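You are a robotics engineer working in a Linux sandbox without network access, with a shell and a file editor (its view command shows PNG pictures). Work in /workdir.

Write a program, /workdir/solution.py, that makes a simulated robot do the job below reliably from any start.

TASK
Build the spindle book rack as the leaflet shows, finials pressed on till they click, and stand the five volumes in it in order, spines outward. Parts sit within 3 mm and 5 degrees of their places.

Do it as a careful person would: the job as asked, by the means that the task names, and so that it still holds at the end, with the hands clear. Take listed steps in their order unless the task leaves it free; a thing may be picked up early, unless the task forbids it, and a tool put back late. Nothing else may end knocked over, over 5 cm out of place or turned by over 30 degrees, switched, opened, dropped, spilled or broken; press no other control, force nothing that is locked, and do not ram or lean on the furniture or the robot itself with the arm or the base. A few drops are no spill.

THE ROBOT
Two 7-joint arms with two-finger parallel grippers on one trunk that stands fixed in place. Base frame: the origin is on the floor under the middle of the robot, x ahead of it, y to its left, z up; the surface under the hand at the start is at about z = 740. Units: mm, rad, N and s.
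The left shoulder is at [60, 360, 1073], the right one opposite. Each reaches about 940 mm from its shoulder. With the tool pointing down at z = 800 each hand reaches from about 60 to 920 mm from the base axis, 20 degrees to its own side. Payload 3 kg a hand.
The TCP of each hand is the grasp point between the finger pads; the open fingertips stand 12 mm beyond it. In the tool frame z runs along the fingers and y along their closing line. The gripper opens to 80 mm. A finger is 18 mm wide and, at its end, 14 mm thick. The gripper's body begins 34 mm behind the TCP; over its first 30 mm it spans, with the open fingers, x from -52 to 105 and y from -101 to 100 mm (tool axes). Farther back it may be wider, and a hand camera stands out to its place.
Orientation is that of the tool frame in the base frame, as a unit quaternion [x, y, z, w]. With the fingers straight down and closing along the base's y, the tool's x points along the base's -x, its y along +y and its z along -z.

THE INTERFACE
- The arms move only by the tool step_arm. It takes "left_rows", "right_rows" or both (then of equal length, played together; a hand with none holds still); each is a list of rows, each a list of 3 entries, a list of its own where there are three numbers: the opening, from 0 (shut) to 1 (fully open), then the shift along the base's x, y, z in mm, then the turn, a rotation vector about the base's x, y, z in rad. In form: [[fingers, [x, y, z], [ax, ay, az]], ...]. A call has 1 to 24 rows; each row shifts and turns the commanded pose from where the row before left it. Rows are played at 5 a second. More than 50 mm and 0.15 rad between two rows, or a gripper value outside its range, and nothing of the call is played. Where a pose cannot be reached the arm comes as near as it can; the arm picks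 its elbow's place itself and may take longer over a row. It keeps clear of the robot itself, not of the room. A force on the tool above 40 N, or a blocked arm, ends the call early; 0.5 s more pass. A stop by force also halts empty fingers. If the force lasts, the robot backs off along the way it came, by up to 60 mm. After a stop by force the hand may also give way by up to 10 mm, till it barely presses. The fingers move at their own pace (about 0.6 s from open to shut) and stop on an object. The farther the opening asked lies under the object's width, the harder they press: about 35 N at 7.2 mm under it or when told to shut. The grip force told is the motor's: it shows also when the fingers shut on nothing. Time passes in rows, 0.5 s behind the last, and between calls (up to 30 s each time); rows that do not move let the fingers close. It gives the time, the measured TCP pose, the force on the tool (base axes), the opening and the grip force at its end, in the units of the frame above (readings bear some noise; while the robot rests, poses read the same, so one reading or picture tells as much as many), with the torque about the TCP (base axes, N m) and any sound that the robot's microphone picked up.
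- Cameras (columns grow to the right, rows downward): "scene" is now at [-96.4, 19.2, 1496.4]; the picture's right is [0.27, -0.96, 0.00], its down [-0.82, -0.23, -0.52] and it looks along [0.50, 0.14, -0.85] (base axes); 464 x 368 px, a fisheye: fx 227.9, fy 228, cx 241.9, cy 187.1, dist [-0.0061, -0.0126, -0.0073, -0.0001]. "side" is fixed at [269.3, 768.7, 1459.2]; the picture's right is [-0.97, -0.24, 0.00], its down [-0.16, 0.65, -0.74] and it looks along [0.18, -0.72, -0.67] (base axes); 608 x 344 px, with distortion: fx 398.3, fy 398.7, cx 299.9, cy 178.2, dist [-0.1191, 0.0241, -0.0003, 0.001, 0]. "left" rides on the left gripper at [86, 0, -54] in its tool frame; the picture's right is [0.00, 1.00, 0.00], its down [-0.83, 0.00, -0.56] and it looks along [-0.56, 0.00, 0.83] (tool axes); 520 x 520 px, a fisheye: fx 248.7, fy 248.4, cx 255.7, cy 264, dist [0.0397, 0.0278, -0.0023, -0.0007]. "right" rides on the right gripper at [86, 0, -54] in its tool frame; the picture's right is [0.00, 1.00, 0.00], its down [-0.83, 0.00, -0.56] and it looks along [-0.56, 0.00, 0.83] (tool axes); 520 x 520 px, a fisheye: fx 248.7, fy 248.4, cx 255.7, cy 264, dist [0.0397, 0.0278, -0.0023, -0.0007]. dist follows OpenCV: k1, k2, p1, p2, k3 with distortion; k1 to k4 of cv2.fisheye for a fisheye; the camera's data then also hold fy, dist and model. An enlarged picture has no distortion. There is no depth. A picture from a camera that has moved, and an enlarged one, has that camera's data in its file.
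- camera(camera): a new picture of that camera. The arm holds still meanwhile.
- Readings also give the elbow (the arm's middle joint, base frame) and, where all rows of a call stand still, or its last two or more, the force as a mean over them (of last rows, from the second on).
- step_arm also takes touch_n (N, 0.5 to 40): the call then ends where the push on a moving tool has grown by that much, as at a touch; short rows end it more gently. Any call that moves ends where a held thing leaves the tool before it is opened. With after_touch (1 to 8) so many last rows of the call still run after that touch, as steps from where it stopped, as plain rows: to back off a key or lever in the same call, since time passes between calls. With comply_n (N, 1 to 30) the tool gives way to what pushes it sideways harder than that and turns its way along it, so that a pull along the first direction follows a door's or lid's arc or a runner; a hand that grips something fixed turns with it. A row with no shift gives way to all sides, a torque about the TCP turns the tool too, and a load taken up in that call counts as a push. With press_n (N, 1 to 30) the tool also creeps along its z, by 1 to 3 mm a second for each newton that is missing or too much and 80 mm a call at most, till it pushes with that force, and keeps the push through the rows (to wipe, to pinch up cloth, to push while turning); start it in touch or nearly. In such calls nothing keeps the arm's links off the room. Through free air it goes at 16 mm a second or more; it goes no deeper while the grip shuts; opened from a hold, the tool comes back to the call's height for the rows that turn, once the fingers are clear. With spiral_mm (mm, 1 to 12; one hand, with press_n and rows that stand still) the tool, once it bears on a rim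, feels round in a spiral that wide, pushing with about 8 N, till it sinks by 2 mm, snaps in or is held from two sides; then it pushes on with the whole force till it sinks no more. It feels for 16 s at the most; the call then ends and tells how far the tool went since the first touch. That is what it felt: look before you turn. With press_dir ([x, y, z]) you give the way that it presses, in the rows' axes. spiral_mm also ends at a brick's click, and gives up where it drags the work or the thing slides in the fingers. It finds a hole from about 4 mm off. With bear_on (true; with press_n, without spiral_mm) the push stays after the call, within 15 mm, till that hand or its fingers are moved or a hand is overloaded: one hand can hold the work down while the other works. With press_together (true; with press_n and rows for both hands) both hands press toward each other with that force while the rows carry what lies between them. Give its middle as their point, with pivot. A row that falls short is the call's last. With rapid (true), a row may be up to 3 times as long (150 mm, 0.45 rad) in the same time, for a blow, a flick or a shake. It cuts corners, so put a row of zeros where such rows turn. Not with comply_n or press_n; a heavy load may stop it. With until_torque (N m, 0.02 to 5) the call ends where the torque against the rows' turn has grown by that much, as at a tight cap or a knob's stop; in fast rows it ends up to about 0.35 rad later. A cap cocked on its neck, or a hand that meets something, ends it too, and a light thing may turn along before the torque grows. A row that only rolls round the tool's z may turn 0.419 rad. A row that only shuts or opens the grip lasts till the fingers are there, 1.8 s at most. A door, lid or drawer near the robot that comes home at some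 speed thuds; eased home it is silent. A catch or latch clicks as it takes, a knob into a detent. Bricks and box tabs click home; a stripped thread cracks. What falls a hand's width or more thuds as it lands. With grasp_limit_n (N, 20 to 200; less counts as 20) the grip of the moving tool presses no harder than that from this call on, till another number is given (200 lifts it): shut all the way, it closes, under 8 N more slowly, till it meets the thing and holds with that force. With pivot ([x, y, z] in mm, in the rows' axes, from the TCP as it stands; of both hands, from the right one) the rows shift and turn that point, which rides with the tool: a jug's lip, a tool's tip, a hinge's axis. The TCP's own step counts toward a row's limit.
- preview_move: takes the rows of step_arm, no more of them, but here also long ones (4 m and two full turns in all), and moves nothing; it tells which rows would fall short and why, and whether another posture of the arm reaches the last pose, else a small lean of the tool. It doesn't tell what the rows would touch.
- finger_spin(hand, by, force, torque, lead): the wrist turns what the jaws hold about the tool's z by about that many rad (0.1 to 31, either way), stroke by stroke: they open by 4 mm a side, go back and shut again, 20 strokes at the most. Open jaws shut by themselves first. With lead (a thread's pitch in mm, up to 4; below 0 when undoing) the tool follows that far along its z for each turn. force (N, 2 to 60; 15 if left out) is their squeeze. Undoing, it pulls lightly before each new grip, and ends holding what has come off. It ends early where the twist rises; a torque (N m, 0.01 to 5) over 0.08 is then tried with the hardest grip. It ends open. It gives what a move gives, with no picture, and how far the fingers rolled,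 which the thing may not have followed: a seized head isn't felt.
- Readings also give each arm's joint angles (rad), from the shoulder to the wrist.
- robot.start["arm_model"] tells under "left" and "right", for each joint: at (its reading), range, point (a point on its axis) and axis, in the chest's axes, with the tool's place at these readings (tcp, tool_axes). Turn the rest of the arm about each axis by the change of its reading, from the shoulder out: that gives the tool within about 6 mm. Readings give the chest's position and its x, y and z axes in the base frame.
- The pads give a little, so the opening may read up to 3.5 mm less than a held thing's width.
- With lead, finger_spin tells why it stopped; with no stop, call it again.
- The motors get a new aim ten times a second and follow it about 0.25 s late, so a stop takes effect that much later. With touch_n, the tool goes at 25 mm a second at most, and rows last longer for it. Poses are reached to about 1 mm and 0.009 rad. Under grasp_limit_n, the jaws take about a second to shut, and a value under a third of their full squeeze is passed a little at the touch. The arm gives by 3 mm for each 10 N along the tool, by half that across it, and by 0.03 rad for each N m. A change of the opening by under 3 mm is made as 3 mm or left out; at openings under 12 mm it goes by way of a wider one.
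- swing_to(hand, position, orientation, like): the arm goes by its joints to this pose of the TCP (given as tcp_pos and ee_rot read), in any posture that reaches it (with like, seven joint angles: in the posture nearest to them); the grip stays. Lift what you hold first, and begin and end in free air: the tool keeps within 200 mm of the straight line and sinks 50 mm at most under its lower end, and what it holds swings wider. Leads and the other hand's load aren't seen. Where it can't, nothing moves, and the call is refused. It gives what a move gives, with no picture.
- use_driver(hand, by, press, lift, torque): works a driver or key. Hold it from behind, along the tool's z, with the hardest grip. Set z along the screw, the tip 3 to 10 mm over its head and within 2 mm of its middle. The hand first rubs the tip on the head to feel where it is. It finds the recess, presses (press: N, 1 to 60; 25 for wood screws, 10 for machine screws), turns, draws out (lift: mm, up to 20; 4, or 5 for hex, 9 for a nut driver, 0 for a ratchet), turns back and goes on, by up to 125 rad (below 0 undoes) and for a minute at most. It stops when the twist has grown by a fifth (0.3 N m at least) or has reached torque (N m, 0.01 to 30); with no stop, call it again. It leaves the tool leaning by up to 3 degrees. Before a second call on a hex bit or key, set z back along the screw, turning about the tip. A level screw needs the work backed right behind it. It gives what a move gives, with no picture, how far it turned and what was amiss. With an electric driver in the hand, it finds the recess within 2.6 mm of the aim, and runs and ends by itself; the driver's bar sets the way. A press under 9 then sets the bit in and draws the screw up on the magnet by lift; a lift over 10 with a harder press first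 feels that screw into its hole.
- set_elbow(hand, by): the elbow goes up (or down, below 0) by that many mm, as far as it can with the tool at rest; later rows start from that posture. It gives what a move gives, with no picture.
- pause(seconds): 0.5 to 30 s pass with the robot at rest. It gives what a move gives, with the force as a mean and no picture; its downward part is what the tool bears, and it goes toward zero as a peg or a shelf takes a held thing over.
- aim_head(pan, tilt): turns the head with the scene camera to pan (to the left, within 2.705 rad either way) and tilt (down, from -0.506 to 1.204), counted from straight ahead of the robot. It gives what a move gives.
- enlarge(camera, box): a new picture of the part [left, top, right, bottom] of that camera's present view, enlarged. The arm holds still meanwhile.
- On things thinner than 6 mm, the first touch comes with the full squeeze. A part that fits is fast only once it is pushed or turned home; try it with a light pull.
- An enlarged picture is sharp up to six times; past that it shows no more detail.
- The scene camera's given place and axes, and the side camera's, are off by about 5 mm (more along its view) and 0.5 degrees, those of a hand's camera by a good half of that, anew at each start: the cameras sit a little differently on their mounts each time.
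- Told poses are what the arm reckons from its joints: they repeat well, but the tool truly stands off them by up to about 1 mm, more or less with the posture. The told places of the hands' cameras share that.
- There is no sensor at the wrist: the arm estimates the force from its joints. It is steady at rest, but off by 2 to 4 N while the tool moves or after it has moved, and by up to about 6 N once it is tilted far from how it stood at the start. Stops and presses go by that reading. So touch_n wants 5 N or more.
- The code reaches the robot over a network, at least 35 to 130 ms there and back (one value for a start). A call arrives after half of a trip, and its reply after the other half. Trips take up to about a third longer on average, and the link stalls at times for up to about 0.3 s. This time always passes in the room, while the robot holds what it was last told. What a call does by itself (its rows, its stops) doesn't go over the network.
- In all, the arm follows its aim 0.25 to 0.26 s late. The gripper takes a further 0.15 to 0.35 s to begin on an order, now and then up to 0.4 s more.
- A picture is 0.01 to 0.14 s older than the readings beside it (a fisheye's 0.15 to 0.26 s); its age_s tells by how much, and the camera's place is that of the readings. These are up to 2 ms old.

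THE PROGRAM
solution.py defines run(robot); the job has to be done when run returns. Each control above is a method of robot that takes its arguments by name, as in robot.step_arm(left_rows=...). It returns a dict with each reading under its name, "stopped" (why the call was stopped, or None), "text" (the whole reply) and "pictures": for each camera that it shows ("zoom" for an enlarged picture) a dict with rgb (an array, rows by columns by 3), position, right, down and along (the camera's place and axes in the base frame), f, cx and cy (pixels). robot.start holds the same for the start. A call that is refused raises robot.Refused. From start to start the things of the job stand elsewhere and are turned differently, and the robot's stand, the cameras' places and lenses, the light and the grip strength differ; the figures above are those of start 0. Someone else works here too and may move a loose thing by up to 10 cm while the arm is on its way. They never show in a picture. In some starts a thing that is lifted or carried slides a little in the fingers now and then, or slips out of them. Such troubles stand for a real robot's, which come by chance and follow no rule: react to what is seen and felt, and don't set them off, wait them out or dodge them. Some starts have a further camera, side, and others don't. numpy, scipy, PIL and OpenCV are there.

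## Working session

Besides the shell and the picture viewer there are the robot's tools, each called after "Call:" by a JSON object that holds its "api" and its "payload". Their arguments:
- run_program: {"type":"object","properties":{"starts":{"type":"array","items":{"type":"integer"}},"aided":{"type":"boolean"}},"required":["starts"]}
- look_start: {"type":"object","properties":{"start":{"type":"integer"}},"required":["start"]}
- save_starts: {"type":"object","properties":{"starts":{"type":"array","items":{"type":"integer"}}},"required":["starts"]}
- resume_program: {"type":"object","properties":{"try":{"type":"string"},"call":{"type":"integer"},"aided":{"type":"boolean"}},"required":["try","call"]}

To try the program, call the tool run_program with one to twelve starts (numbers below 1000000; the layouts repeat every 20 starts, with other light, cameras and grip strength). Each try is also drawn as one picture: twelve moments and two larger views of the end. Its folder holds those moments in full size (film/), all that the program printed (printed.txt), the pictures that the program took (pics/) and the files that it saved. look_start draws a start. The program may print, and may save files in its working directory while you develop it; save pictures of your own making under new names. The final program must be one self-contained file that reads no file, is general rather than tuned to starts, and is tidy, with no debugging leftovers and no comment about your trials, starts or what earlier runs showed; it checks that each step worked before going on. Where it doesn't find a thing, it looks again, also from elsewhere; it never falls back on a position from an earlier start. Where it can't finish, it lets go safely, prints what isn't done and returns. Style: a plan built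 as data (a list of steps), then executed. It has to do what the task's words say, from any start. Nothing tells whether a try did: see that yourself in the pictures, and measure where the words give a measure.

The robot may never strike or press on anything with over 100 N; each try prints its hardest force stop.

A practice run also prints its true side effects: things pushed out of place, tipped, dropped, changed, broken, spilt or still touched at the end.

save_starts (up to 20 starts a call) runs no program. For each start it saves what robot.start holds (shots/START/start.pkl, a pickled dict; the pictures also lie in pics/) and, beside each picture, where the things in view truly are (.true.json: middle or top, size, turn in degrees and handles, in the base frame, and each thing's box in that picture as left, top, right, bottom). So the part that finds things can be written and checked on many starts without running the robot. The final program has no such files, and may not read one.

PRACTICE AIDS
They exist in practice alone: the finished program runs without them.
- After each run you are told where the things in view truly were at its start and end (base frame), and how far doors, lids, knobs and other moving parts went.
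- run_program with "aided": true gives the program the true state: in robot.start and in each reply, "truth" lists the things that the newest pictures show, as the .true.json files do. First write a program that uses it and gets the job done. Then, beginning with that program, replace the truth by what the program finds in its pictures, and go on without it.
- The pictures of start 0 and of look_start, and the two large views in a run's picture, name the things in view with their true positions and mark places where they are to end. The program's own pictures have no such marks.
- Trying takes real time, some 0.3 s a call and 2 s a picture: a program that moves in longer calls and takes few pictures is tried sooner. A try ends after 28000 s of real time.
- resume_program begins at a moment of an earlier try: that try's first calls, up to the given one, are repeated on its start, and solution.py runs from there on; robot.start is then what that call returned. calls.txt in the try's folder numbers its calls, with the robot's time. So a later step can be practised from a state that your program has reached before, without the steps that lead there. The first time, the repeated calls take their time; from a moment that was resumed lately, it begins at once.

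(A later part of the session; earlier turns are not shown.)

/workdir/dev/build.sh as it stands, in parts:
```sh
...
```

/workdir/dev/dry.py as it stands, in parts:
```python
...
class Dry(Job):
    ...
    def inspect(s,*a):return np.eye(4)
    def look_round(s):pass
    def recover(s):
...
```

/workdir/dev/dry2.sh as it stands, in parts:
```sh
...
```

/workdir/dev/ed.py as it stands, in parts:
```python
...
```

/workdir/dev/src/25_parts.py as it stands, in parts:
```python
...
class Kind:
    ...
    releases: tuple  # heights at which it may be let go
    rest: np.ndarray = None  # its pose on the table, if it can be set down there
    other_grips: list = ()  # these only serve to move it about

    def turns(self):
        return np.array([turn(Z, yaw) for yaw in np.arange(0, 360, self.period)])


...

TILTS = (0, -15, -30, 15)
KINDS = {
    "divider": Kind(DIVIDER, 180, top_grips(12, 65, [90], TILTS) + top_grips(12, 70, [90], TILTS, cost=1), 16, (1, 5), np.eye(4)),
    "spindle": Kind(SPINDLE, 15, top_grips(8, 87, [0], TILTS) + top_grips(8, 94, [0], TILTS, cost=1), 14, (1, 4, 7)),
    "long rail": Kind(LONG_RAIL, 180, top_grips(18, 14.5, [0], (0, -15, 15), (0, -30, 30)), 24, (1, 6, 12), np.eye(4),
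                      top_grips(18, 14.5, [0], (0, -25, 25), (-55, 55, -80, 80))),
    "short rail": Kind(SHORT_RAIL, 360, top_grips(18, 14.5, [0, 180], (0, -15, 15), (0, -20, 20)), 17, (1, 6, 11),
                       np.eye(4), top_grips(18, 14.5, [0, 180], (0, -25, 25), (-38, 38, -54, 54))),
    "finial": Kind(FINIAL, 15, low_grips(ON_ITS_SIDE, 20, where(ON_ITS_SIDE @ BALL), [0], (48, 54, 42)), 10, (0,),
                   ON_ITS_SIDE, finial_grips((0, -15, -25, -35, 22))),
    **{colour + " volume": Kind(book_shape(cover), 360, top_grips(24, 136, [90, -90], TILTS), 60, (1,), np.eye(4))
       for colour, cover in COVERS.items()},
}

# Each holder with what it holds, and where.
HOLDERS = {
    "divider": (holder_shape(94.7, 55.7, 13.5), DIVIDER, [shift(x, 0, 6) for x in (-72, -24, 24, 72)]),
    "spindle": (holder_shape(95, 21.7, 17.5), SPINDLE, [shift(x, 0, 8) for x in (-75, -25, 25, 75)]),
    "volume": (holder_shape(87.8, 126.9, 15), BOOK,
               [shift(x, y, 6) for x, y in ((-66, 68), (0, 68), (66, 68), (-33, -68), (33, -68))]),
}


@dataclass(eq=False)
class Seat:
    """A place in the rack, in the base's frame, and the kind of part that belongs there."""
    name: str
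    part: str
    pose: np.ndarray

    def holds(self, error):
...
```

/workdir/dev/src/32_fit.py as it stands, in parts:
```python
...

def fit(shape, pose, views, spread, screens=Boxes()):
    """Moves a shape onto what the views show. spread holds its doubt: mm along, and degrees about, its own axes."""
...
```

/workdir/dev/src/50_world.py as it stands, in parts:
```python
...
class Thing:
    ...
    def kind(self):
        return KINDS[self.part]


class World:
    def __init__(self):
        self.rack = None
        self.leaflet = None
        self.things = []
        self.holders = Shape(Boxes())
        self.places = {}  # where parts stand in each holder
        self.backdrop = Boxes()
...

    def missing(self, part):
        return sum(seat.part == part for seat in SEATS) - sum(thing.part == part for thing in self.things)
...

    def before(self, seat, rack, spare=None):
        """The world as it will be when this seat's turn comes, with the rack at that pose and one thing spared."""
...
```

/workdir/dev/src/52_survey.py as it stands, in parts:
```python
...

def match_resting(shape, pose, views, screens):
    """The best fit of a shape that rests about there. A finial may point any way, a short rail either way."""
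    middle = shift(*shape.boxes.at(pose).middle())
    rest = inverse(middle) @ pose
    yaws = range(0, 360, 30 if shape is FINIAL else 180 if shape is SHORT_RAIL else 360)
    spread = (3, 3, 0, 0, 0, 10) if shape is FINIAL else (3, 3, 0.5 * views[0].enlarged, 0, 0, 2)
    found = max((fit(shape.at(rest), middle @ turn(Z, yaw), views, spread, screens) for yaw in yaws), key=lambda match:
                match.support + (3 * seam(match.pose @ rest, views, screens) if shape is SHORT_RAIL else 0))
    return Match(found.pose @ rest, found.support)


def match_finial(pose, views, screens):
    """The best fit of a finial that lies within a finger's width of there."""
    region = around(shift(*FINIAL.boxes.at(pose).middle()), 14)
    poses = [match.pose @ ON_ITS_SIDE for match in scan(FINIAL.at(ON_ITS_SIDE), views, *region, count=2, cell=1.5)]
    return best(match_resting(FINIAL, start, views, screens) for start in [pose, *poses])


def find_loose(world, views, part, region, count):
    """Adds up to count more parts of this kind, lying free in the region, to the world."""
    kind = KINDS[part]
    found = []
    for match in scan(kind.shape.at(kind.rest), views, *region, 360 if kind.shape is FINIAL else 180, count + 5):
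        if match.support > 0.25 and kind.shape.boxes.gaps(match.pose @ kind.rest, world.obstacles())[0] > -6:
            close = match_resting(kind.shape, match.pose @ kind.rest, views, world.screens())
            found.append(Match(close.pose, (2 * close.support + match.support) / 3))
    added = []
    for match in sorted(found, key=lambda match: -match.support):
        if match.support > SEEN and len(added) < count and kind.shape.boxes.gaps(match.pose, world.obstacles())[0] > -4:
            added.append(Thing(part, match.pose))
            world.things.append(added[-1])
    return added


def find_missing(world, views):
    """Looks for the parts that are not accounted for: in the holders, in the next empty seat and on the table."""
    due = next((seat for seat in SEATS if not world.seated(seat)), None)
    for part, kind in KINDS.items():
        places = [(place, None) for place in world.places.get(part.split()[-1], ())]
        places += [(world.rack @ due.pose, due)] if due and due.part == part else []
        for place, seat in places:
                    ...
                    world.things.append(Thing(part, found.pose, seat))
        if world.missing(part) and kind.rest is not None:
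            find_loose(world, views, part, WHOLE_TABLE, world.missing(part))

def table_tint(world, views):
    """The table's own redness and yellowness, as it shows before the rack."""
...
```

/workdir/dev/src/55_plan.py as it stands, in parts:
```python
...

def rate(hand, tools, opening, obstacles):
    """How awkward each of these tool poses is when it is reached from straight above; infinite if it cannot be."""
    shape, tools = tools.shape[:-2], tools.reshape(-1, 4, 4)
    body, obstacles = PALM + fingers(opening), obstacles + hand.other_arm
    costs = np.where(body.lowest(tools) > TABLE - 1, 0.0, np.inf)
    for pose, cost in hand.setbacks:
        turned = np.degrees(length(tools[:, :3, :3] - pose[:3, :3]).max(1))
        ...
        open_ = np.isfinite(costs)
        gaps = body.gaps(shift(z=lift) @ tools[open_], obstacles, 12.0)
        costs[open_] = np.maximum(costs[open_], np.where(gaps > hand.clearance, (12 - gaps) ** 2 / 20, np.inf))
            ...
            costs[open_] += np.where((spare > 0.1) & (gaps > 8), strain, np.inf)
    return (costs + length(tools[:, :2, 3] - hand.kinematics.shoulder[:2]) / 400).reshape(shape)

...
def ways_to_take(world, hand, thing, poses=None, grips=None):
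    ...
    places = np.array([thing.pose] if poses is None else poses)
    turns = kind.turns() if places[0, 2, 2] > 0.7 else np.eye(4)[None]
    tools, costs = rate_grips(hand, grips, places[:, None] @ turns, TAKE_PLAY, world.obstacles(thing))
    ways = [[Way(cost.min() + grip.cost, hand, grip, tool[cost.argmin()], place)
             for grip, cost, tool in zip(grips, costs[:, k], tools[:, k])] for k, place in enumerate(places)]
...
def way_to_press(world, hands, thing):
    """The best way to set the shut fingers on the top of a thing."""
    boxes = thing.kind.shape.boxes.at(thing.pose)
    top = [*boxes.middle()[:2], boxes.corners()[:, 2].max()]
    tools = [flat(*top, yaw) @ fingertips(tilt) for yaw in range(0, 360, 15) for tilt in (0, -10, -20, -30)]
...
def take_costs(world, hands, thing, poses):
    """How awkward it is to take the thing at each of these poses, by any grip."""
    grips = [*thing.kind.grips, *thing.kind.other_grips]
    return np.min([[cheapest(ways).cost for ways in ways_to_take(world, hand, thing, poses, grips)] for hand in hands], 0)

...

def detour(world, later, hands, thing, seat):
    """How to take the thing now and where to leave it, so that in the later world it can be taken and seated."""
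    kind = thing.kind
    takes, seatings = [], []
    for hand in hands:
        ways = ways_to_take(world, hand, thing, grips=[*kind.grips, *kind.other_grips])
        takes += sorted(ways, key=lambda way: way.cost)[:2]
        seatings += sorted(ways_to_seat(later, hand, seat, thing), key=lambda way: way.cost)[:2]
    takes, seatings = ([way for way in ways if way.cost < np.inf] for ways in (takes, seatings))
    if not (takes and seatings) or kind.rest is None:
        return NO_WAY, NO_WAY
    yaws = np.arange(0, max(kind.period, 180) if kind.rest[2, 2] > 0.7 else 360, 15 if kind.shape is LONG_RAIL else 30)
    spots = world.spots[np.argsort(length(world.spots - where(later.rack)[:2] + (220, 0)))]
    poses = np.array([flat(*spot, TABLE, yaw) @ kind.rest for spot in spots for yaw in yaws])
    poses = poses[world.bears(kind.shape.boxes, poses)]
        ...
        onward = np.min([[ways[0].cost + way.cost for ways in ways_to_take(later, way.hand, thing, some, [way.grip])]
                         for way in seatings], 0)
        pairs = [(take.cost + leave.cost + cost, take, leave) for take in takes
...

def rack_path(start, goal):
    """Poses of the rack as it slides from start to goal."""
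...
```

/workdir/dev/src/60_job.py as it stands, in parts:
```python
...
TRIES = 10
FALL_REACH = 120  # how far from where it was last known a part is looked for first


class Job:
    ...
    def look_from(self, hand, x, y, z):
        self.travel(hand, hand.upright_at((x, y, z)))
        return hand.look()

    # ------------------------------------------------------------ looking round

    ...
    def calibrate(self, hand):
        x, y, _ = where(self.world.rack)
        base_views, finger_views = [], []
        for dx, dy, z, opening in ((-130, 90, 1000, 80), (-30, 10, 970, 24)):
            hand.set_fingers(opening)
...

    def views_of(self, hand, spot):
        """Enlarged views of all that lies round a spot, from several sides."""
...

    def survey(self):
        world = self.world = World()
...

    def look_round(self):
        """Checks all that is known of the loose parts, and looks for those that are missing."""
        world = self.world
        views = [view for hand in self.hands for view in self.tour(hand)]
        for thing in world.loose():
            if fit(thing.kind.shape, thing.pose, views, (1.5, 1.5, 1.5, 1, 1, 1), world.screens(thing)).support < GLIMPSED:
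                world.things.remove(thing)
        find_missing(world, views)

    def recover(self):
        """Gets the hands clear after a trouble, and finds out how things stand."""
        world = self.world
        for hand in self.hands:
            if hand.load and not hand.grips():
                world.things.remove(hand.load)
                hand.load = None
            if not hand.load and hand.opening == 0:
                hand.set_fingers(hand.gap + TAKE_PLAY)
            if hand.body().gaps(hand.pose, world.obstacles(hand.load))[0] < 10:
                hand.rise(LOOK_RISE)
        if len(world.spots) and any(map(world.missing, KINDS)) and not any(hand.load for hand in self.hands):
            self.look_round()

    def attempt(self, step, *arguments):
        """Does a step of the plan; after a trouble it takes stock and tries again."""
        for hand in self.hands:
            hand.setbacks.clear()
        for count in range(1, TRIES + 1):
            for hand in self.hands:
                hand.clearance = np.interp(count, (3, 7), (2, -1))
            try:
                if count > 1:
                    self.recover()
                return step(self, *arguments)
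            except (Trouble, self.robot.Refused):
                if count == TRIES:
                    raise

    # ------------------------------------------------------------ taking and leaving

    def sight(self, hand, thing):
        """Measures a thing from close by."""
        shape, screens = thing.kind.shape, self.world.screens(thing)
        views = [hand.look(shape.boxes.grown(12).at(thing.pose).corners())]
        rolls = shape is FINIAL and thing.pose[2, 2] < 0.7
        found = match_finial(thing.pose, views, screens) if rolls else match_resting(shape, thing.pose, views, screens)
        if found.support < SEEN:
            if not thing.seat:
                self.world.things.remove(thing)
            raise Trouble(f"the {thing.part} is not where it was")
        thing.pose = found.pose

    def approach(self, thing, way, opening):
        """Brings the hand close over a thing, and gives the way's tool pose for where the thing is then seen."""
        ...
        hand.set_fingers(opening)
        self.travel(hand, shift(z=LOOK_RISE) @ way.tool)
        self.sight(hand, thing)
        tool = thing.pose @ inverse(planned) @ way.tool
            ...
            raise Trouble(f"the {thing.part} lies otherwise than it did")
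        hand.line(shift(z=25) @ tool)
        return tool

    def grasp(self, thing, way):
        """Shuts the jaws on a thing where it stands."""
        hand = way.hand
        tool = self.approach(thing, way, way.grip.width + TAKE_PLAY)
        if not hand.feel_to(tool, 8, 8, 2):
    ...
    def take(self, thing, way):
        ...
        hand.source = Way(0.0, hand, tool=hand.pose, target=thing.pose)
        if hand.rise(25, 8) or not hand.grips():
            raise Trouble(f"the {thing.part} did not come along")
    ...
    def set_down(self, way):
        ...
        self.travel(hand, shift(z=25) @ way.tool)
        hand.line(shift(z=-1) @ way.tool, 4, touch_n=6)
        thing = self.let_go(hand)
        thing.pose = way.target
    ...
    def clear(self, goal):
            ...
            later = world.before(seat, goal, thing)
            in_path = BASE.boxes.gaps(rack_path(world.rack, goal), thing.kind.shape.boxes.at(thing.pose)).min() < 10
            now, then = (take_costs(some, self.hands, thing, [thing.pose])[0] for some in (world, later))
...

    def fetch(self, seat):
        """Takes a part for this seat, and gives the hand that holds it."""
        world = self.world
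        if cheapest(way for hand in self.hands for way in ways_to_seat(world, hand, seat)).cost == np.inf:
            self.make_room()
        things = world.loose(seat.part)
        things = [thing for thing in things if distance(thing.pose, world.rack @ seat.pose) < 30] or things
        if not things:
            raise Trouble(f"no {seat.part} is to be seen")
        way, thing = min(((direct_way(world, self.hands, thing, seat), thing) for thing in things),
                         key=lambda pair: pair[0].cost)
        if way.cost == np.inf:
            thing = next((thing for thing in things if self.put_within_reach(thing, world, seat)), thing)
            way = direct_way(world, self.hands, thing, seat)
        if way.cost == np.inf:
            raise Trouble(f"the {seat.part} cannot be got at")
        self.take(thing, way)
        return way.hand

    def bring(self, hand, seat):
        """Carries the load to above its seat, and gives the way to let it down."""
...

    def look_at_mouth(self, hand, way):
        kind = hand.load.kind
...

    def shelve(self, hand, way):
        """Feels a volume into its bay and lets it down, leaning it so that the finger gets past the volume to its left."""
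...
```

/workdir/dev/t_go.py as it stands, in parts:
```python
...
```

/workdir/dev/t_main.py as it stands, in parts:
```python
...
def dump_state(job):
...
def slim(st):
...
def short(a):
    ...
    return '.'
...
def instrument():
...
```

```bash
cd /workdir/dev; cp -r src ../tmp/src_bak3; cat > /tmp/e.py <<'E'
from ed import *
# ---- parts
sub('25','''    rest: np.ndarray = None  # its pose on the table, if it can be set down there
    other_grips: list = ()  # these only serve to move it about

    def turns(self):
        return np.array([turn(Z, yaw) for yaw in np.arange(0, 360, self.period)])
''','''    rest: np.ndarray  # its pose on the table, from where the grips take it to its seat
    other_grips: list  # these only serve to bring it into that rest
    leans: tuple  # how it may lie after a fall, in degrees about y
    halfway: tuple = None  # a pose on the table and grips to bring it there, if it has fallen such that no others serve

    def turns(self):
        return np.array([turn(Z, yaw) for yaw in np.arange(0, 360, self.period)])
''')
between('25','TILTS = (0, -15','# Each holder with','''TILTS = (0, -15, -30, 15)
UPRIGHT = np.eye(4)
FLAT_DIVIDER, DIVIDER_ON_EDGE = shift(-38, 0, 6) @ turn(Y, 90), shift(0, 38, 45) @ turn(X, 90)
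LYING_SPINDLE = shift(-48, 0, 8.9) @ turn(Y, 90)
KINDS = {
    "divider": Kind(
        DIVIDER, 180, top_grips(12, 65, [90], TILTS) + top_grips(12, 70, [90], TILTS, cost=1), 16, (1, 5), UPRIGHT,
        [Grip(pointing((0, np.sign(tilt) * 29, 60), 90, tilt), 12, 4) for tilt in (45, -45)], (0, 16, 35, 55, 74, 90),
        (DIVIDER_ON_EDGE, low_grips(FLAT_DIVIDER, 76, (0, 0), (90, -90), (48, 54, 42, -35)))),
    "spindle": Kind(
        SPINDLE, 15, top_grips(8, 87, [0], TILTS) + top_grips(8, 94, [0], TILTS, cost=1), 14, (1, 4, 7), UPRIGHT,
        low_grips(LYING_SPINDLE, 17.6, (21, 0), [0], (48, 54, 42), 3) + low_grips(LYING_SPINDLE, 17.6, (21, 0), [180], [-35], 4),
        (0, 22, 42, 60, 76, 90, 105, 122, 140),
        (LYING_SPINDLE, [grip for collar in (-31, 19) for grip in
                         low_grips(LYING_SPINDLE, 17.6, (collar, 0), (0, 180), (0, -20, -35, 20, 35, 50))])),
    "long rail": Kind(
        LONG_RAIL, 180, top_grips(18, 14.5, [0], (0, -15, 15), (0, -30, 30)), 24, (1, 6, 12), UPRIGHT,
        top_grips(18, 14.5, [0], (0, -25, 25), (-55, 55, -80, 80)), (0, 8, 16, 26)),
    "short rail": Kind(
        SHORT_RAIL, 360, top_grips(18, 14.5, [0, 180], (0, -15, 15), (0, -20, 20)), 17, (1, 6, 11), UPRIGHT,
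        top_grips(18, 14.5, [0, 180], (0, -25, 25), (-38, 38, -54, 54)), (0, 10, 22, 36)),
    "finial": Kind(
        FINIAL, 15, low_grips(ON_ITS_SIDE, 20, where(ON_ITS_SIDE @ BALL), [0], (48, 54, 42)), 10, (0,), ON_ITS_SIDE,
        finial_grips((0, -15, -25, -35, 22)), (87, 0)),
    **{colour + " volume": Kind(
        book_shape(cover), 360, top_grips(24, 136, [90, -90], TILTS), 60, (1,), UPRIGHT, [], (0, 12, -12, 25, -25))
        for colour, cover in COVERS.items()},
}

''')
# ---- world
sub('50','''        return KINDS[self.part]
''','''        return KINDS[self.part]

    @property
    def boxes(self):
        return self.kind.shape.boxes.at(self.pose)
''')
sub('50','''        self.things = []
''','''        self.things = []
        self.lost = []  # things as they were last known, before they fell or were not found there
''')
sub('50','''    def missing(self''','''    def over_rack(self, thing):
        return (np.abs(apply(inverse(self.rack), thing.boxes.middle())[:2]) < (124, 78)).all()

    def lose(self, thing):
        self.things.remove(thing)
        self.lost.append(thing)

    def missing(self''')
sub('50','''    def before(self''','''    def holds_up(self, boxes, pose, slack):
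        """Whether these boxes can lie at this pose: touching something, and sunk into nothing but a slot or a hole."""
        height, gaps = boxes.lowest(pose) - TABLE, boxes.gaps([pose, pose @ shift(z=14)], self.obstacles())
        return min(height, gaps[0]) < slack and min(height, gaps.max() if pose[2, 2] > 0.85 else gaps[0]) > -slack

    def before(self''')
# ---- survey
between('52','def match_resting','def find_loose','''def match_resting(shape, pose, views, screens):
    """The best fit of a shape that rests about there. A lying finial may point any way, a short rail either way."""
    middle = shift(*shape.boxes.at(pose).middle())
    rest = inverse(middle) @ pose
    rests = ([rest, rest @ turn(Z, 180)] if shape is SHORT_RAIL else
             [turn(Z, yaw) @ rest for yaw in range(0, 360, 30 if shape is FINIAL and pose[2, 2] < 0.7 else 360)])
    spread = (3, 3, 0, 0, 0, 10) if shape is FINIAL else (3, 3, 0.5 * views[0].enlarged, 0, 0, 2)
    found = [Match(match.pose @ rest, match.support)
             for rest in rests for match in [fit(shape.at(rest), middle, views, spread, screens)]]
    return max(found, key=lambda match: match.support + (3 * seam(match.pose, views, screens) if shape is SHORT_RAIL else 0))


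def match_finial(pose, views, screens):
    """The best fit of a finial that lies within a finger's width of there."""
    region = around(shift(*FINIAL.boxes.at(pose).middle()), 14)
    found = scan(FINIAL.at(ON_ITS_SIDE), views, *region, count=2, foot=pose[2, 3] - ON_ITS_SIDE[2, 3], cell=1.5)
    return best(match_resting(FINIAL, start, views, screens) for start in [pose] + [match.pose @ ON_ITS_SIDE for match in found])


def match_fallen(shape, pose, views, screens, doubt=1.0):
    """The best fit of a shape that lies about like that, be it level or not."""
    middle = shift(*shape.boxes.middle())
    spread = np.multiply(doubt, (4, 4, 4, 6, 6, 0 if shape.turned else 6))
    found = fit(shape.at(inverse(middle)), pose @ middle, views, spread, screens)
    return Match(found.pose @ inverse(middle), found.support)


def find_fallen(world, views, kind, region):
    """The likeliest ways in which a part of this kind lies in the region, on whatever there is and however it leans."""
    shape, starts = kind.shape, []
    for lean, level in itertools.product(kind.leans, (0, 8, 16, 25, 34, 48, 62, 78, 94)):
        rest = turn(Y, lean) @ shift(*-shape.boxes.middle())
        rest = shift(z=-shape.boxes.lowest(rest)) @ rest
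        starts += [Match(match.pose @ rest, match.support)
                   for match in scan(shape.at(rest), views, *region, 360 if lean else kind.period, 4, TABLE + level)
                   if world.holds_up(shape.boxes, match.pose @ rest, 8)]
    matches = [match_fallen(shape, start.pose, views, world.screens()) for start in ranked(starts)[:40]]
    found = []
    for match in ranked(matches):
        if world.holds_up(shape.boxes, match.pose, 5) and all(distance(match.pose, other.pose) > 12 for other in found):
            found.append(match)
    return found


''')
sub('52','for match in sorted(found, key=lambda match: -match.support):','for match in ranked(found):')
sub('52','if world.missing(part) and kind.rest is not None:','if world.missing(part):')
sub('32','''def fit(shape''','''def ranked(matches):
    return sorted(matches, key=lambda match: -match.support)


def fit(shape''')
# ---- plan
sub('55','''def rate(hand, tools, opening, obstacles):
    """How awkward each of these tool poses is when it is reached from straight above; infinite if it cannot be."""''','''def above(tools, height):
    """Tool poses that far back along the way they come in: from above, and square to the closing line."""
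    raised = np.array(tools)
    raised[..., :3, 3] += height * unit(Z - raised[..., 2:3, 1] * raised[..., :3, 1])
    return raised


def rate(hand, tools, opening, obstacles):
    """How awkward each of these tool poses is when it is reached from above; infinite if it cannot be."""''')
sub('55','''    costs = np.where(body.lowest(tools) > TABLE - 1, 0.0, np.inf)
''','''    roll = np.abs(tools[:, 2, 1])
    costs = np.where((body.lowest(tools) > TABLE - 1) & (roll < 0.55), 0.0, np.inf)
''')
sub('55','gaps = body.gaps(shift(z=lift) @ tools[open_], obstacles, 12.0)','gaps = body.gaps(above(tools[open_], lift), obstacles, 12.0)')
sub('55','return (costs + length(tools[:, :2, 3]','return (costs + 10 * roll + length(tools[:, :2, 3]')
sub('55','''    turns = kind.turns() if places[0, 2, 2] > 0.7 else np.eye(4)[None]
''','''    turns = np.eye(4)[None] if kind.shape.turned and places[0, 2, 2] < 0.7 else kind.turns()
''')
sub('55','tool[cost.argmin()], place)','tool[cost.argmin()], place @ turns[cost.argmin()])')
sub('55','''    boxes = thing.kind.shape.boxes.at(thing.pose)
    top = [*boxes.middle()[:2], boxes.corners()[:, 2].max()]''','''    top = [*thing.boxes.middle()[:2], thing.boxes.corners()[:, 2].max()]''')
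sub('55','''    grips = [*thing.kind.grips, *thing.kind.other_grips]
''','''    grips = thing.kind.grips + thing.kind.other_grips
''')
between('55','def detour(','    spots = world.spots','''def shortlist(ways_of, hands):
    """Each hand's two best ways."""
    return [way for hand in hands for way in sorted(ways_of(hand), key=lambda way: way.cost)[:2] if way.cost < np.inf]


def way_to_shift(world, later, hands, thing, rest, grips, sequels):
    """How to take the thing by one of the grips, and where to leave it in that rest, such that in the later world it
    can be taken as one of the sequels needs."""
    kind = thing.kind
    takes = shortlist(lambda hand: ways_to_take(world, hand, thing, grips=grips), hands)
    if not (takes and sequels):
        return NO_WAY, NO_WAY
    yaws = np.arange(0, kind.period if rest is UPRIGHT else 360, 15 if kind.shape is LONG_RAIL else 30)
''')
sub('55','@ kind.rest for spot in spots','@ rest for spot in spots')
sub('55','for way in seatings], 0)','for way in sequels], 0)')
sub('55','''def rack_path(''','''def detour(world, later, hands, thing, seat):
    """How to take the thing now and where to leave it, so that in the later world it can be taken and seated;
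    or else how to get it halfway there."""
    kind = thing.kind
    seatings = shortlist(lambda hand: ways_to_seat(later, hand, seat, thing), hands)
    take, leave = way_to_shift(world, later, hands, thing, kind.rest, kind.grips + kind.other_grips, seatings)
    if take.cost == np.inf and kind.halfway:
        sequels = [Way(grip.cost, hand, grip) for hand in hands for grip in kind.other_grips]
        return way_to_shift(world, later, hands, thing, *kind.halfway, sequels)
    return take, leave


def rack_path(''')
# ---- job
between('60','    def views_of','    def survey','')
between('60','    def look_round','    def attempt','''    def look_round(self):
        """Checks all that is known of the loose parts, and looks for those that are missing."""
        world = self.world
        views = [view for hand in self.hands for view in self.tour(hand)]
        for thing in world.lying():
            if fit(thing.kind.shape, thing.pose, views, (1.5, 1.5, 1.5, 1, 1, 1), world.screens(thing)).support < GLIMPSED:
                world.lose(thing)
        find_missing(world, views)

    def views_of(self, boxes):
        """Enlarged views of what lies in these boxes, from several sides."""
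        x, y, _ = boxes.middle()
        hand, views = self.hands[bool(y > self.world.rack[1, 3])], []
        hand.set_fingers(80)
        for dx, dy in ((-60, 0), (30, -110), (90, 0), (30, 110)):
            with contextlib.suppress(Trouble):
                self.travel(hand, hand.upright_at((min(x + dx, self.world.leaflet[0, 3] - 70), y + dy, 1010)))
                views.append(hand.look(boxes.corners()))
        if len(views) < 2:
            raise Trouble("the hand does not get a view")
        return views

    def search(self, lost, reach):
        """Looks for a lost part within reach of where it was, and makes sure of it from close by."""
        world, shape = self.world, lost.kind.shape
        low, high = around(shift(*lost.boxes.middle()), reach)
        views = self.views_of(Boxes.spanning((low[0], high[0], low[1], high[1], TABLE, TABLE + 90)))
        for match in find_fallen(world, views, lost.kind, (low, high))[:3]:
            if match.support > 0.3:
                close = self.views_of(shape.boxes.grown(12).at(match.pose))
                found = best(match_fallen(shape, match.pose, close, world.screens(), doubt) for doubt in (0.3, 1))
                if found.support > GLIMPSED + 0.05 and world.holds_up(shape.boxes, found.pose, 4):
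                    return world.things.append(Thing(lost.part, found.pose))

    def recover(self, count):
        """Gets the hands clear after a trouble, and finds out how things stand."""
        world = self.world
        for hand in self.hands:
            if hand.load and not hand.grips():
                hand.load.pose = hand.load_pose()
                world.lose(hand.load)
                hand.load = None
            if not hand.load and hand.opening == 0:
                hand.set_fingers(hand.gap + TAKE_PLAY)
            if hand.body().gaps(hand.pose, world.obstacles(hand.load))[0] < 10:
                hand.rise(LOOK_RISE)
        if len(world.spots) and not any(hand.load for hand in self.hands):
            for thing in world.lost[::-1]:
                if world.missing(thing.part):
                    self.search(thing, 110 + 40 * (count % 3))
            if any(map(world.missing, KINDS)):
                self.look_round()
            world.lost = [thing for thing in world.lost if world.missing(thing.part)]

''')
sub('60','FALL_REACH = 120  # how far from where it was last known a part is looked for first\n','')
sub('60','self.recover()','self.recover(count - 2)')
between('60','        shape, screens = thing.kind.shape, self.world.screens(thing)','    def approach','''        shape, screens = thing.kind.shape, self.world.screens(thing)
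        views = [hand.look(thing.boxes.grown(12).corners())]
        rolls = shape is FINIAL and thing.pose[2, 2] < 0.7
        found = match_finial(thing.pose, views, screens) if rolls else match_resting(shape, thing.pose, views, screens)
        if found.support < (GLIMPSED if self.world.over_rack(thing) else SEEN):
            self.world.lose(thing)
            raise Trouble(f"the {thing.part} is not where it was")
        thing.pose = found.pose

''')
sub('60','self.travel(hand, shift(z=LOOK_RISE) @ way.tool)\n        self.sight','self.travel(hand, above(way.tool, LOOK_RISE))\n        self.sight')
sub('60','''        hand.line(shift(z=25) @ tool)
        return tool''','''        hand.line(above(tool, 25))
        return tool''')
sub('60','''        hand = way.hand
        tool = self.approach(thing, way, way.grip.width + TAKE_PLAY)''','''        hand, thing.pose = way.hand, way.target
        tool = self.approach(thing, way, way.grip.width + TAKE_PLAY)''')
sub('60','''        if hand.rise(25, 8) or''','''        if hand.line(above(hand.pose, 25), 8) or''')
sub('60','''        hand.line(shift(z=-1) @ way.tool, 4, touch_n=6)
''','''        hand.look()
        hand.line(shift(z=-1) @ way.target @ inverse(hand.held), 4, touch_n=6)
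''')
sub('60','thing.kind.shape.boxes.at(thing.pose)).min() < 10','thing.boxes).min() < 10')
between('60','    def fetch','    def bring','''    def fetch(self, seat):
        """Takes a part for this seat, first of all one that lies on the rack, and gives the hand that holds it."""
        world = self.world
        things = [thing for thing in world.loose(seat.part) if world.over_rack(thing)]
        if not things and not shortlist(lambda hand: ways_to_seat(world, hand, seat), self.hands):
            self.make_room()
        things = things or world.loose(seat.part)
        if not things:
            raise Trouble(f"no {seat.part} is to be seen")
        for _ in range(3):
            way, thing = min(((direct_way(world, self.hands, thing, seat), thing) for thing in things),
                             key=lambda pair: pair[0].cost)
            if way.cost < np.inf:
                self.take(thing, way)
                return way.hand
            if not any(self.put_within_reach(thing, world, seat) for thing in things):
                break
        raise Trouble(f"the {seat.part} cannot be got at")

''')
sub('60','''            world.things.remove(thing)
            raise Trouble(f"the {seat.name} is not in its place")''','''            world.lose(thing)
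            raise Trouble(f"the {seat.name} is not in its place")''')
E
python3 - < /tmp/e.py; sed -i 's/WALL.boxes.at(W.leaflet@shift(100))/WALL.boxes.at(W.leaflet)/' w.py; sed -n 40,85p dry.py | cut -c1-220
```

```text
    def measure_pin(s,*a):return True
    def inspect(s,*a):return np.eye(4)
    def look_round(s):pass
    def recover(s):
        s.robot.notes.append('trouble: '+s.last);Job.recover(s)
    def push(s,t,w):
        s.robot.notes.append('~PUSH-'+t.part[:5]);Job.push(s,t,w)
    def relocate(s,t,a,b):
        s.robot.notes.append('~'+t.part[:5]);Job.relocate(s,t,a,b)
_T=Trouble.__init__
def gen(k):
    rng=np.random.default_rng(k);W,hands=world(k%20 if k%20!=17 else 16);lx,ly,_=where(W.leaflet)
    W.things=[t for t in W.things if 'rail' not in t.part and t.part!='finial']
    if rng.random()<.15:W.rack=W.rack@turn(Z,180)
    for p in['long rail']+['short rail']*2+['finial']*4: add(W,p,rng)
    return W,hands
def add(W,p,rng):
    lx,ly,_=where(W.leaflet);K=KINDS[p]
    while 1:
        yaw=rng.uniform(0,360) if p=='finial' or p=='short rail' and rng.random()<.3 else 90+rng.normal(0,7)+180*rng.integers(2)
        P=flat(lx+rng.uniform(-375,50),ly+rng.uniform(-450,190),740,yaw)@K.rest;c=K.shape.boxes.at(P).corners()
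        if K.shape.boxes.gaps(P,W.obstacles())[0]>10 and c[:,0].min()>lx-395 and c[:,0].max()<lx+65: W.things.append(Thing(p,P));return
def make(spec):
    if spec[0]=='g':return gen(int(spec[1:]))+(WS[0]['start'],)
    if '_' in spec: d=rec(spec);return mkworld(d,0)+(d['start'],)
    n=int(spec);W,hands=world(n)
    if n==17: W.leaflet=W.leaflet@shift(50);W.backdrop=W.backdrop.at(shift(50));W.spots=W.spots+(50,0)
    rng=np.random.default_rng(n)
    while W.missing('finial')>0:add(W,'finial',rng)
    return W,hands,WS[n]['start']
def dry(spec):
    W,hands,start=make(spec);R=Fake(start);job=R.job=Dry(R);job.world=W;r0=W.rack;t=time.time();im0=wmap(W,400)
    if spec[0]=='g' or '_' not in spec:
        lx,ly,_=where(W.leaflet);W.spots=np.array([(x,y) for x in np.arange(lx-360,lx+60,30) for y in np.arange(-670,ly+200,30)])
    for h in job.hands: h.pose=R.P[h.name]=h.home
    def ti(s,m):job.last=m;_T(s,m)
    Trouble.__init__=ti;res='ok'
    for name,step,*a in PLAN[1:]:
        if step.__name__=='check':continue
        try: job.attempt(getattr(Dry,step.__name__),*a)
        except (Trouble,R.Refused) as e: res=f'FAIL {name}: {e}';break
    notes=[n for k,n in enumerate(R.notes) if n not in R.notes[:k] or n[0]=='~']
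    print(spec,res,f'{time.time()-t:.0f}s drawn {distance(r0,W.rack):.0f}',' '.join(n for n in notes if n[0]=='~'),*[n for n in notes if n[0]!='~'][:4],flush=True)
    cv2.imwrite(f'/workdir/tmp/dry_{spec}.png',np.hstack([im0,wmap(W,400)]));return job
if __name__=='__main__':
    for s in sys.argv[1:]:dry(s)
```

```bash
cd /workdir/dev; cat > /tmp/e.py <<'E'
from ed import *
between('60','        views = []\n        if seat in FINIAL_SEATS:','    def shelve','''        sides = []
        if seat in RAIL_SEATS + FINIAL_SEATS:
            for aside in (-25, 25):
                pose = self.over(hand, way, mouth + 16) @ shift(y=aside)
                if hand.body().gaps(pose, world.obstacles(hand.load))[0] > 6:
                    hand.line(pose)
                    sides.append(self.look_at_mouth(hand, way))
            hand.line(self.over(hand, way, mouth + 16))
        for height in (8, 5, 5):
            views = sides + [self.look_at_mouth(hand, way)]
            if not (self.measure_pin(views, seat) if seat in FINIAL_SEATS else self.measure_rack(views, seat.pose)):
                raise Trouble("the rack is not where it was")
            error = self.misplacement(hand, way)
            if height == 5 and length(error[:2, 3]) < 0.8 and angle(error, np.eye(4)) < 1.2:
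                break
            hand.line(self.over(hand, way, mouth + height))

    def insert(self, hand, way):
        """Feels the load into its seat, and gives whether it went in. A rail may tip in the jaws instead."""
        kind = hand.load.kind
        for aside in ((0, 0), (1.5, 0), (-1.5, 0), (0, 1.5), (0, -1.5)):
            target = shift(*aside) @ self.over(hand, way, 0)
            hand.line(shift(z=kind.mouth + 2) @ target)
            hand.line(shift(z=way.release) @ target, 4, touch_n=14)
            if kind.shape in (LONG_RAIL, SHORT_RAIL):
                self.look_at_mouth(hand, way)
            error = self.misplacement(hand, way)
            if error[2, 3] < max(kind.mouth - 4, way.release + 3) and angle(error, np.eye(4)) < 3.5:
                return True
        return False

''')
sub('60','''    def look_at_mouth(''','''    def misplacement(self, hand, way):
        """The load's pose, counted from its seat."""
        return inverse(self.world.rack @ way.target) @ hand.load_pose()

    def look_at_mouth(''')
sub('60','''        for _ in range(3):
            way = self.bring(hand, seat)''','''        for _ in range(2):
            way = self.bring(hand, seat)''')
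sub('60','return world.things.append(Thing(lost.part, found.pose))','return world.add(lost.part, found.pose)')
sub('50','''    def missing(self''','''    def add(self, part, pose):
        """Takes note of a part that was found. If it looks alike both ways round, it is turned as it last was."""
        for lost in self.lost:
            if lost.part == part and not lost.kind.shape.turned:
                pose = min(pose, pose @ turn(Z, 180), key=lambda pose: angle(pose, lost.pose))
        seat = next((seat for seat in SEATS if seat.part == part and not self.seated(seat)), None)
        place = self.rack @ seat.pose
        sits = distance(pose, place) < 3 and min(angle(pose @ turned, place) for turned in KINDS[part].turns()) < 9
        self.things.append(Thing(part, place, seat) if sits else Thing(part, pose))

    def missing(self''')
between('52','def find_loose','def table_tint','''def find_loose(world, views, part):
    """Looks for the missing parts of this kind on the free table."""
    kind = KINDS[part]
    found = []
    for match in scan(kind.shape.at(kind.rest), views, *WHOLE_TABLE, 360 if kind.shape is FINIAL else 180, world.missing(part) + 5):
        if match.support > 0.25 and kind.shape.boxes.gaps(match.pose @ kind.rest, world.obstacles())[0] > -6:
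            close = match_resting(kind.shape, match.pose @ kind.rest, views, world.screens())
            found.append(Match(close.pose, (2 * close.support + match.support) / 3))
    for match in ranked(found):
        if match.support > SEEN and world.missing(part) and kind.shape.boxes.gaps(match.pose, world.obstacles())[0] > -4:
            world.add(part, match.pose)


def find_missing(world, views):
    """Looks for the parts that are not accounted for, in the holders and on the table."""
    for part, kind in KINDS.items():
        for place in world.places.get(part.split()[-1], ()):
            if world.missing(part) and all(distance(thing.pose, place) > 10 for thing in world.things):
                found = match_resting(kind.shape, place, views, world.screens())
                if found.support > SEEN:
                    world.add(part, found.pose)
        if world.missing(part):
            find_loose(world, views, part)


''')
sub('/workdir/dev/dry.py','''    def recover(s):
        s.robot.notes.append('trouble: '+s.last);Job.recover(s)''','''    def search(s,*a):pass
    def recover(s,n):
        s.robot.notes.append('trouble: '+s.last);Job.recover(s,n)''')
sub('/workdir/dev/t_main.py',"recover look_round","recover search find_fallen look_round")
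sub('/workdir/dev/t_main.py',"    return '.'\n","    if isinstance(a,list) and a and isinstance(a[0],Match):return ' '.join(short(m)+f't{np.degrees(np.arccos(m.pose[2,2])):.0f}' for m in a[:3])\n    return '.'\n")
sub('/workdir/dev/t_main.py',"not in('<genexpr>','<listcomp>','measure_load','refit')","not in('<genexpr>','<listcomp>','measure_load','refit','match_fallen','match_resting')")
sub('/workdir/dev/t_main.py',"if len(views)<3 or who=='measure_pin':","if len(views)<3 or who in('measure_pin','measure_rack','search'):")
sub('/workdir/dev/t_main.py',"    _rf=refit\n","""    _mf=match_fallen
    def match_fallen2(shape,pose,views,screens,*a):
        m=_mf(shape,pose,views,screens,*a);m.rec=(shape,pose,views,screens);return m
    globals()['match_fallen']=match_fallen2
    _rf=refit
""")
sub('/workdir/dev/t_main.py',"if k not in('rack','leaflet','things','spots','holders','backdrop')})","if k not in('rack','leaflet','things','spots','holders','backdrop','lost')})")
sub('/workdir/dev/t_main.py',"TRIES=7\n","")
E
python3 - < /tmp/e.py; cd ..; dev/build.sh; time dev/dry2.sh 0 3 g5 g7 044_start203 044_start208
```

```text
2131 solution.py
0 ok 36s drawn 21 ~long  ~finia ~finia ~finia trouble: the green volume cannot be got at
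3 ok 32s drawn 21 ~finia ~finia ~finia
044_start203 ok 33s drawn 11 ~finia ~finia ~finia
044_start208 ok 44s drawn 21 ~long  ~finia ~green
g5 ok 49s drawn 21 ~finia ~finia ~finia
g7 ok 33s drawn 21 ~PUSH-short ~short ~finia ~finia ~finiaTraceback (most recent call last):
  File "<stdin>", line 95, in <module>
  File "/workdir/dev/ed.py", line 4, in sub
    s=open(p).read();assert s.count(a)>=1,(p,a);open(p,'w').write(s.replace(a,b) if n==0 else s.replace(a,b,n))
                            ^^^^^^^^^^^^^
AssertionError: ('/workdir/dev/t_main.py', 'TRIES=7\n')

real	1m57.176s
user	3m33.759s
sys	0m1.217s
```

```bash
cd /workdir/dev; cat > f3.py <<'E'
# search + plan on recorded drops
from fall import *
def one(a):
    i,c=a
    W,hands,V=setup(c);n,t,x=min(c['landed'],key=lambda l:length(l[2][:2]-c['spot'][:2]));t0=time.time();K=KINDS[n];mid=K.shape.boxes.middle()
    F=find_fallen(W,V,K,around(shift(*c['spot']),110));t1=time.time()
    es=[min(length(apply(m.pose,mid)-l[2]) for l in c['landed']) for m in F[:3]]
    out=f"{i} {n[:7]} t{t} {t1-t0:.0f}s "+' '.join(f's{m.support:.2f}e{e:.0f}' for m,e in zip(F,es))
    g=[m for m,e in zip(F,es) if e<8]
    if g:
        th=Thing(n,g[0].pose);W.things.append(th);seat=next(s for s in SEATS if s.part==n and not W.seated(s))
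        for cl in (2,.5,-1):
            for h in hands:h.clearance=cl
            w=direct_way(W,hands,th,seat)
            if w.cost<np.inf: out+=f' | cl{cl} direct {w.cost:.0f}';break
            a,b=detour(W,W,hands,th,seat)
            if a.cost<np.inf: out+=f' | cl{cl} detour {a.cost:.0f} w{a.grip.width} to t{np.degrees(np.arccos(b.target[2,2])):.0f}';break
            if way_to_push(W,hands,th).cost<np.inf: out+=f' | cl{cl} push';break
        else: out+=' | STUCK'
    return out+f' {time.time()-t1:.0f}s'
if __name__=='__main__':
    import multiprocessing as mp
    skip={4,9,10,15,18,19,29,35}
    L=[(i,c) for i,c in enumerate(cases('045')) if i not in skip]+[(100+i,c) for i,c in enumerate(cases('043')) if 'vol' not in c['part']]
    if sys.argv[1:]:L=[x for x in L if str(x[0]) in sys.argv]
    with mp.Pool(2) as p: print(*p.map(one,L,1),sep='\n')
E
export OMP_NUM_THREADS=1 OPENBLAS_NUM_THREADS=1; time python3 f3.py
```

```text
0 divider t0 6s s0.80e0 s0.39e11 s0.39e18 | cl2 direct 4 0s
1 spindle t40 15s s0.52e2 s0.43e13 s0.41e11 | cl2 detour 8 w17.6 to t0 9s
2 spindle t78 16s s0.69e1 s0.45e25 s0.45e17 | cl2 detour 5 w17.6 to t90 2s
3 short r t18 10s s0.76e2 s0.52e60 s0.49e19 | cl2 detour 7 w18 to t0 2s
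5 divider t0 6s s0.58e2 s0.41e18 s0.37e52 | cl2 direct 5 0s
6 spindle t90 14s s0.72e2 s0.57e10 s0.57e7 | STUCK 4s
7 spindle t90 17s s0.74e2 s0.67e3 s0.55e11 | cl2 detour 7 w17.6 to t90 3s
8 long ra t0 23s s0.71e2 s0.48e14 s0.47e17 | cl0.5 detour 11 w18 to t0 2s
11 divider t16 6s s0.68e5 s0.65e1 s0.61e8 | STUCK 1s
12 spindle t0 15s s0.55e2 s0.41e15 s0.34e8 | cl2 direct 4 1s
13 spindle t90 15s s0.59e152 s0.55e3 s0.41e12 | cl0.5 push 3s
14 long ra t13 23s s0.66e1 s0.57e11 s0.54e18 | cl2 direct 9 0s
16 divider t90 6s s0.54e1 s0.37e22 s0.37e76 | cl0.5 detour 10 w76 to t90 1s
17 spindle t0 14s s0.50e2 s0.38e85 s0.36e15 | cl2 direct 4 1s
20 blue vo t0 6s s0.39e19 s0.35e67 s0.32e122 0s
21 divider t16 6s s0.61e1 s0.58e9 s0.48e19 | STUCK 0s
22 spindle t90 13s s0.65e2 s0.48e23 s0.46e35 | STUCK 2s
23 spindle t0 12s s0.29e63 s0.28e18 s0.28e94 0s
24 long ra t0 20s s0.77e3 s0.53e13 s0.52e13 | cl2 direct 4 0s
25 red vol t0 6s s0.75e1 s0.62e8 s0.54e15 | cl2 direct 5 0s
26 divider t72 5s s0.72e2 s0.38e12 s0.35e113 | STUCK 0s
27 spindle t0 11s s0.32e130 s0.30e57 s0.29e129 0s
28 spindle t90 13s s0.58e2 s0.44e10 s0.31e138 | cl2 detour 6 w17.6 to t90 2s
30 short r t0 11s s0.76e1 s0.56e15 s0.54e135 | cl-1 detour 14 w18 to t0 1s
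31 red vol t0 5s s0.81e1 s0.65e10 s0.48e26 | cl2 direct 3 0s
32 spindle t90 12s s0.69e1 s0.51e10 s0.51e16 | STUCK 1s
33 spindle t90 13s s0.74e1 s0.66e114 s0.52e9 | STUCK 1s
34 short r t0 9s s0.80e1 s0.55e11 s0.49e33 | cl2 direct 12 0s
100 divider t0 5s s0.73e45 s0.67e2 s0.58e8 | cl2 direct 5 0s
101 spindle t25 12s s0.41e43 s0.39e40 s0.38e47 0s
102 spindle t38 13s s0.51e95 s0.50e117 s0.47e108 0s
103 spindle t90 15s s0.58e3 s0.51e10 s0.45e112 | cl2 detour 3 w17.6 to t90 5s
106 divider t0 6s s0.64e2 s0.47e9 s0.44e130 | cl2 direct 4 0s
107 spindle t0 13s s0.38e68 s0.37e65 s0.35e60 0s
108 divider t0 11s s0.61e3 s0.49e15 s0.45e26 | cl2 direct 3 0s
109 divider t90 5s s0.65e3 s0.57e22 s0.54e24 | cl0.5 detour 8 w76 to t90 1s
110 spindle t90 11s s0.68e4 s0.53e42 s0.53e21 | STUCK 3s
111 divider t23 6s s0.62e3 s0.60e17 s0.51e17 | STUCK 0s
113 divider t0 6s s0.60e4 s0.42e9 s0.41e83 | cl2 direct 4 0s
115 divider t16 7s s0.76e3 s0.49e7 s0.44e15 | cl2 direct 7 0s
116 spindle t90 14s s0.61e3 s0.52e1 s0.47e12 | STUCK 2s
117 spindle t56 17s s0.63e137 s0.62e2 s0.53e4 | cl2 detour 5 w17.6 to t90 4s
119 divider t90 5s s0.75e2 s0.59e3 s0.48e175 | STUCK 0s
120 spindle t83 13s s0.53e1 s0.49e12 s0.46e22 | STUCK 2s
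real	4m39.992s
user	7m30.773s
sys	0m2.198s
```

```bash
cd /workdir/dev; sed -i 's/^TRIES=7$//' t_go.py t_main.py; cat > f4.py <<'E'
from fall import *
import os
L=dict([(i,c) for i,c in enumerate(cases('045'))]+[(100+i,c) for i,c in enumerate(cases('043'))])
def get(i):
    c=L[i];W,hands,V=setup(c);n,t,x=min(c['landed'],key=lambda l:length(l[2][:2]-c['spot'][:2]));K=KINDS[n];f=f'/workdir/tmp/fall{i}.npy'
    if not os.path.exists(f): np.save(f,min(find_fallen(W,V,K,around(shift(*c['spot']),110))[:3],key=lambda m:length(apply(m.pose,K.shape.boxes.middle())-x)).pose)
    th=Thing(n,np.load(f));W.things.append(th);seat=[s for s in SEATS if s.part==n and not W.seated(s)];seat=seat[min(len(W.loose(n)),len(seat))-1]
    return W.before(seat,W.rack,th),hands,th,seat
def one(i):
    W,hands,th,seat=get(i);out=str(i)
    for cl in (2,.5,-1):
        for h in hands:h.clearance=cl
        w=direct_way(W,hands,th,seat)
        if w.cost<np.inf: out+=f' | cl{cl} direct {w.cost:.0f}';break
        a,b=detour(W,W,hands,th,seat)
        if a.cost<np.inf: out+=f' | cl{cl} detour {a.cost:.0f} w{a.grip.width} to t{np.degrees(np.arccos(b.target[2,2])):.0f}';break
        if way_to_push(W,hands,th).cost<np.inf: out+=f' | cl{cl} push';break
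    else: out+=' | STUCK'
    return out,wmap(W,900)
if __name__=='__main__':
    import multiprocessing as mp
    with mp.Pool(2) as p: R=p.map(one,list(map(int,sys.argv[1:])),1)
    print(*[r[0] for r in R],sep='\n')
E
python3 f4.py 6 11 21 22 26 32 33 110 111 116 119 120; cat > /tmp/a.py <<'E'
from w import *
from r import *
W,hands=world(0);W=W.before(VOLUME_SEATS[3],shift(-21)@W.rack)
for name,(W,hands) in {'0':(W,hands),'208':mkworld(rec('044_start208'),0)}.items():
    if name=='208':W=W.before(VOLUME_SEATS[3],shift(-21)@W.rack)
    th=W.loose('green volume')[0];ws=ways_to_take(W,hands[1],th);ss=ways_to_seat(W,hands[1],VOLUME_SEATS[3],th)
    print(ps(th.pose),ps(W.leaflet),[round(w.cost,1) for w in ws],[round(w.cost,1) for w in ss],(PALM+fingers(33)).gaps(np.array([w.tool for w in ws]),W.obstacles(th)))
E
python3 - < /tmp/a.py | sed 's/np.float64//g'
```

```text
6 | STUCK
11 | cl2 direct 6
21 | cl2 direct 6
22 | STUCK
26 | STUCK
32 | STUCK
33 | cl2 detour 10 w17.6 to t0
110 | STUCK
111 | cl2 direct 5
116 | STUCK
119 | STUCK
120 | cl-1 detour 11 w17.6 to t90
(541.0,300.0,746.0|-95.0) (631.0,111.0,740.0|0.0) [(inf), (inf), (inf), (inf), (inf), (inf), (inf), (inf)] [(1.5), (1.6), (2.5), (1.5), (2.7), (2.9), (2.9), (2.5)] [  0.    -5.33 -12.56   0.18   0.     0.18 -11.78  -5.33]
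(745.5,206.7,746.0|-91.6) (832.3,31.3,740.1|0.0) [(inf), (inf), (inf), (inf), (inf), (inf), (inf), (inf)] [(2.0), (2.0), (2.2), (inf), (3.4), (inf), (inf), (3.3)] [  0.    -5.33 -12.56   1.49   0.    -2.13 -14.5   -5.33]
```

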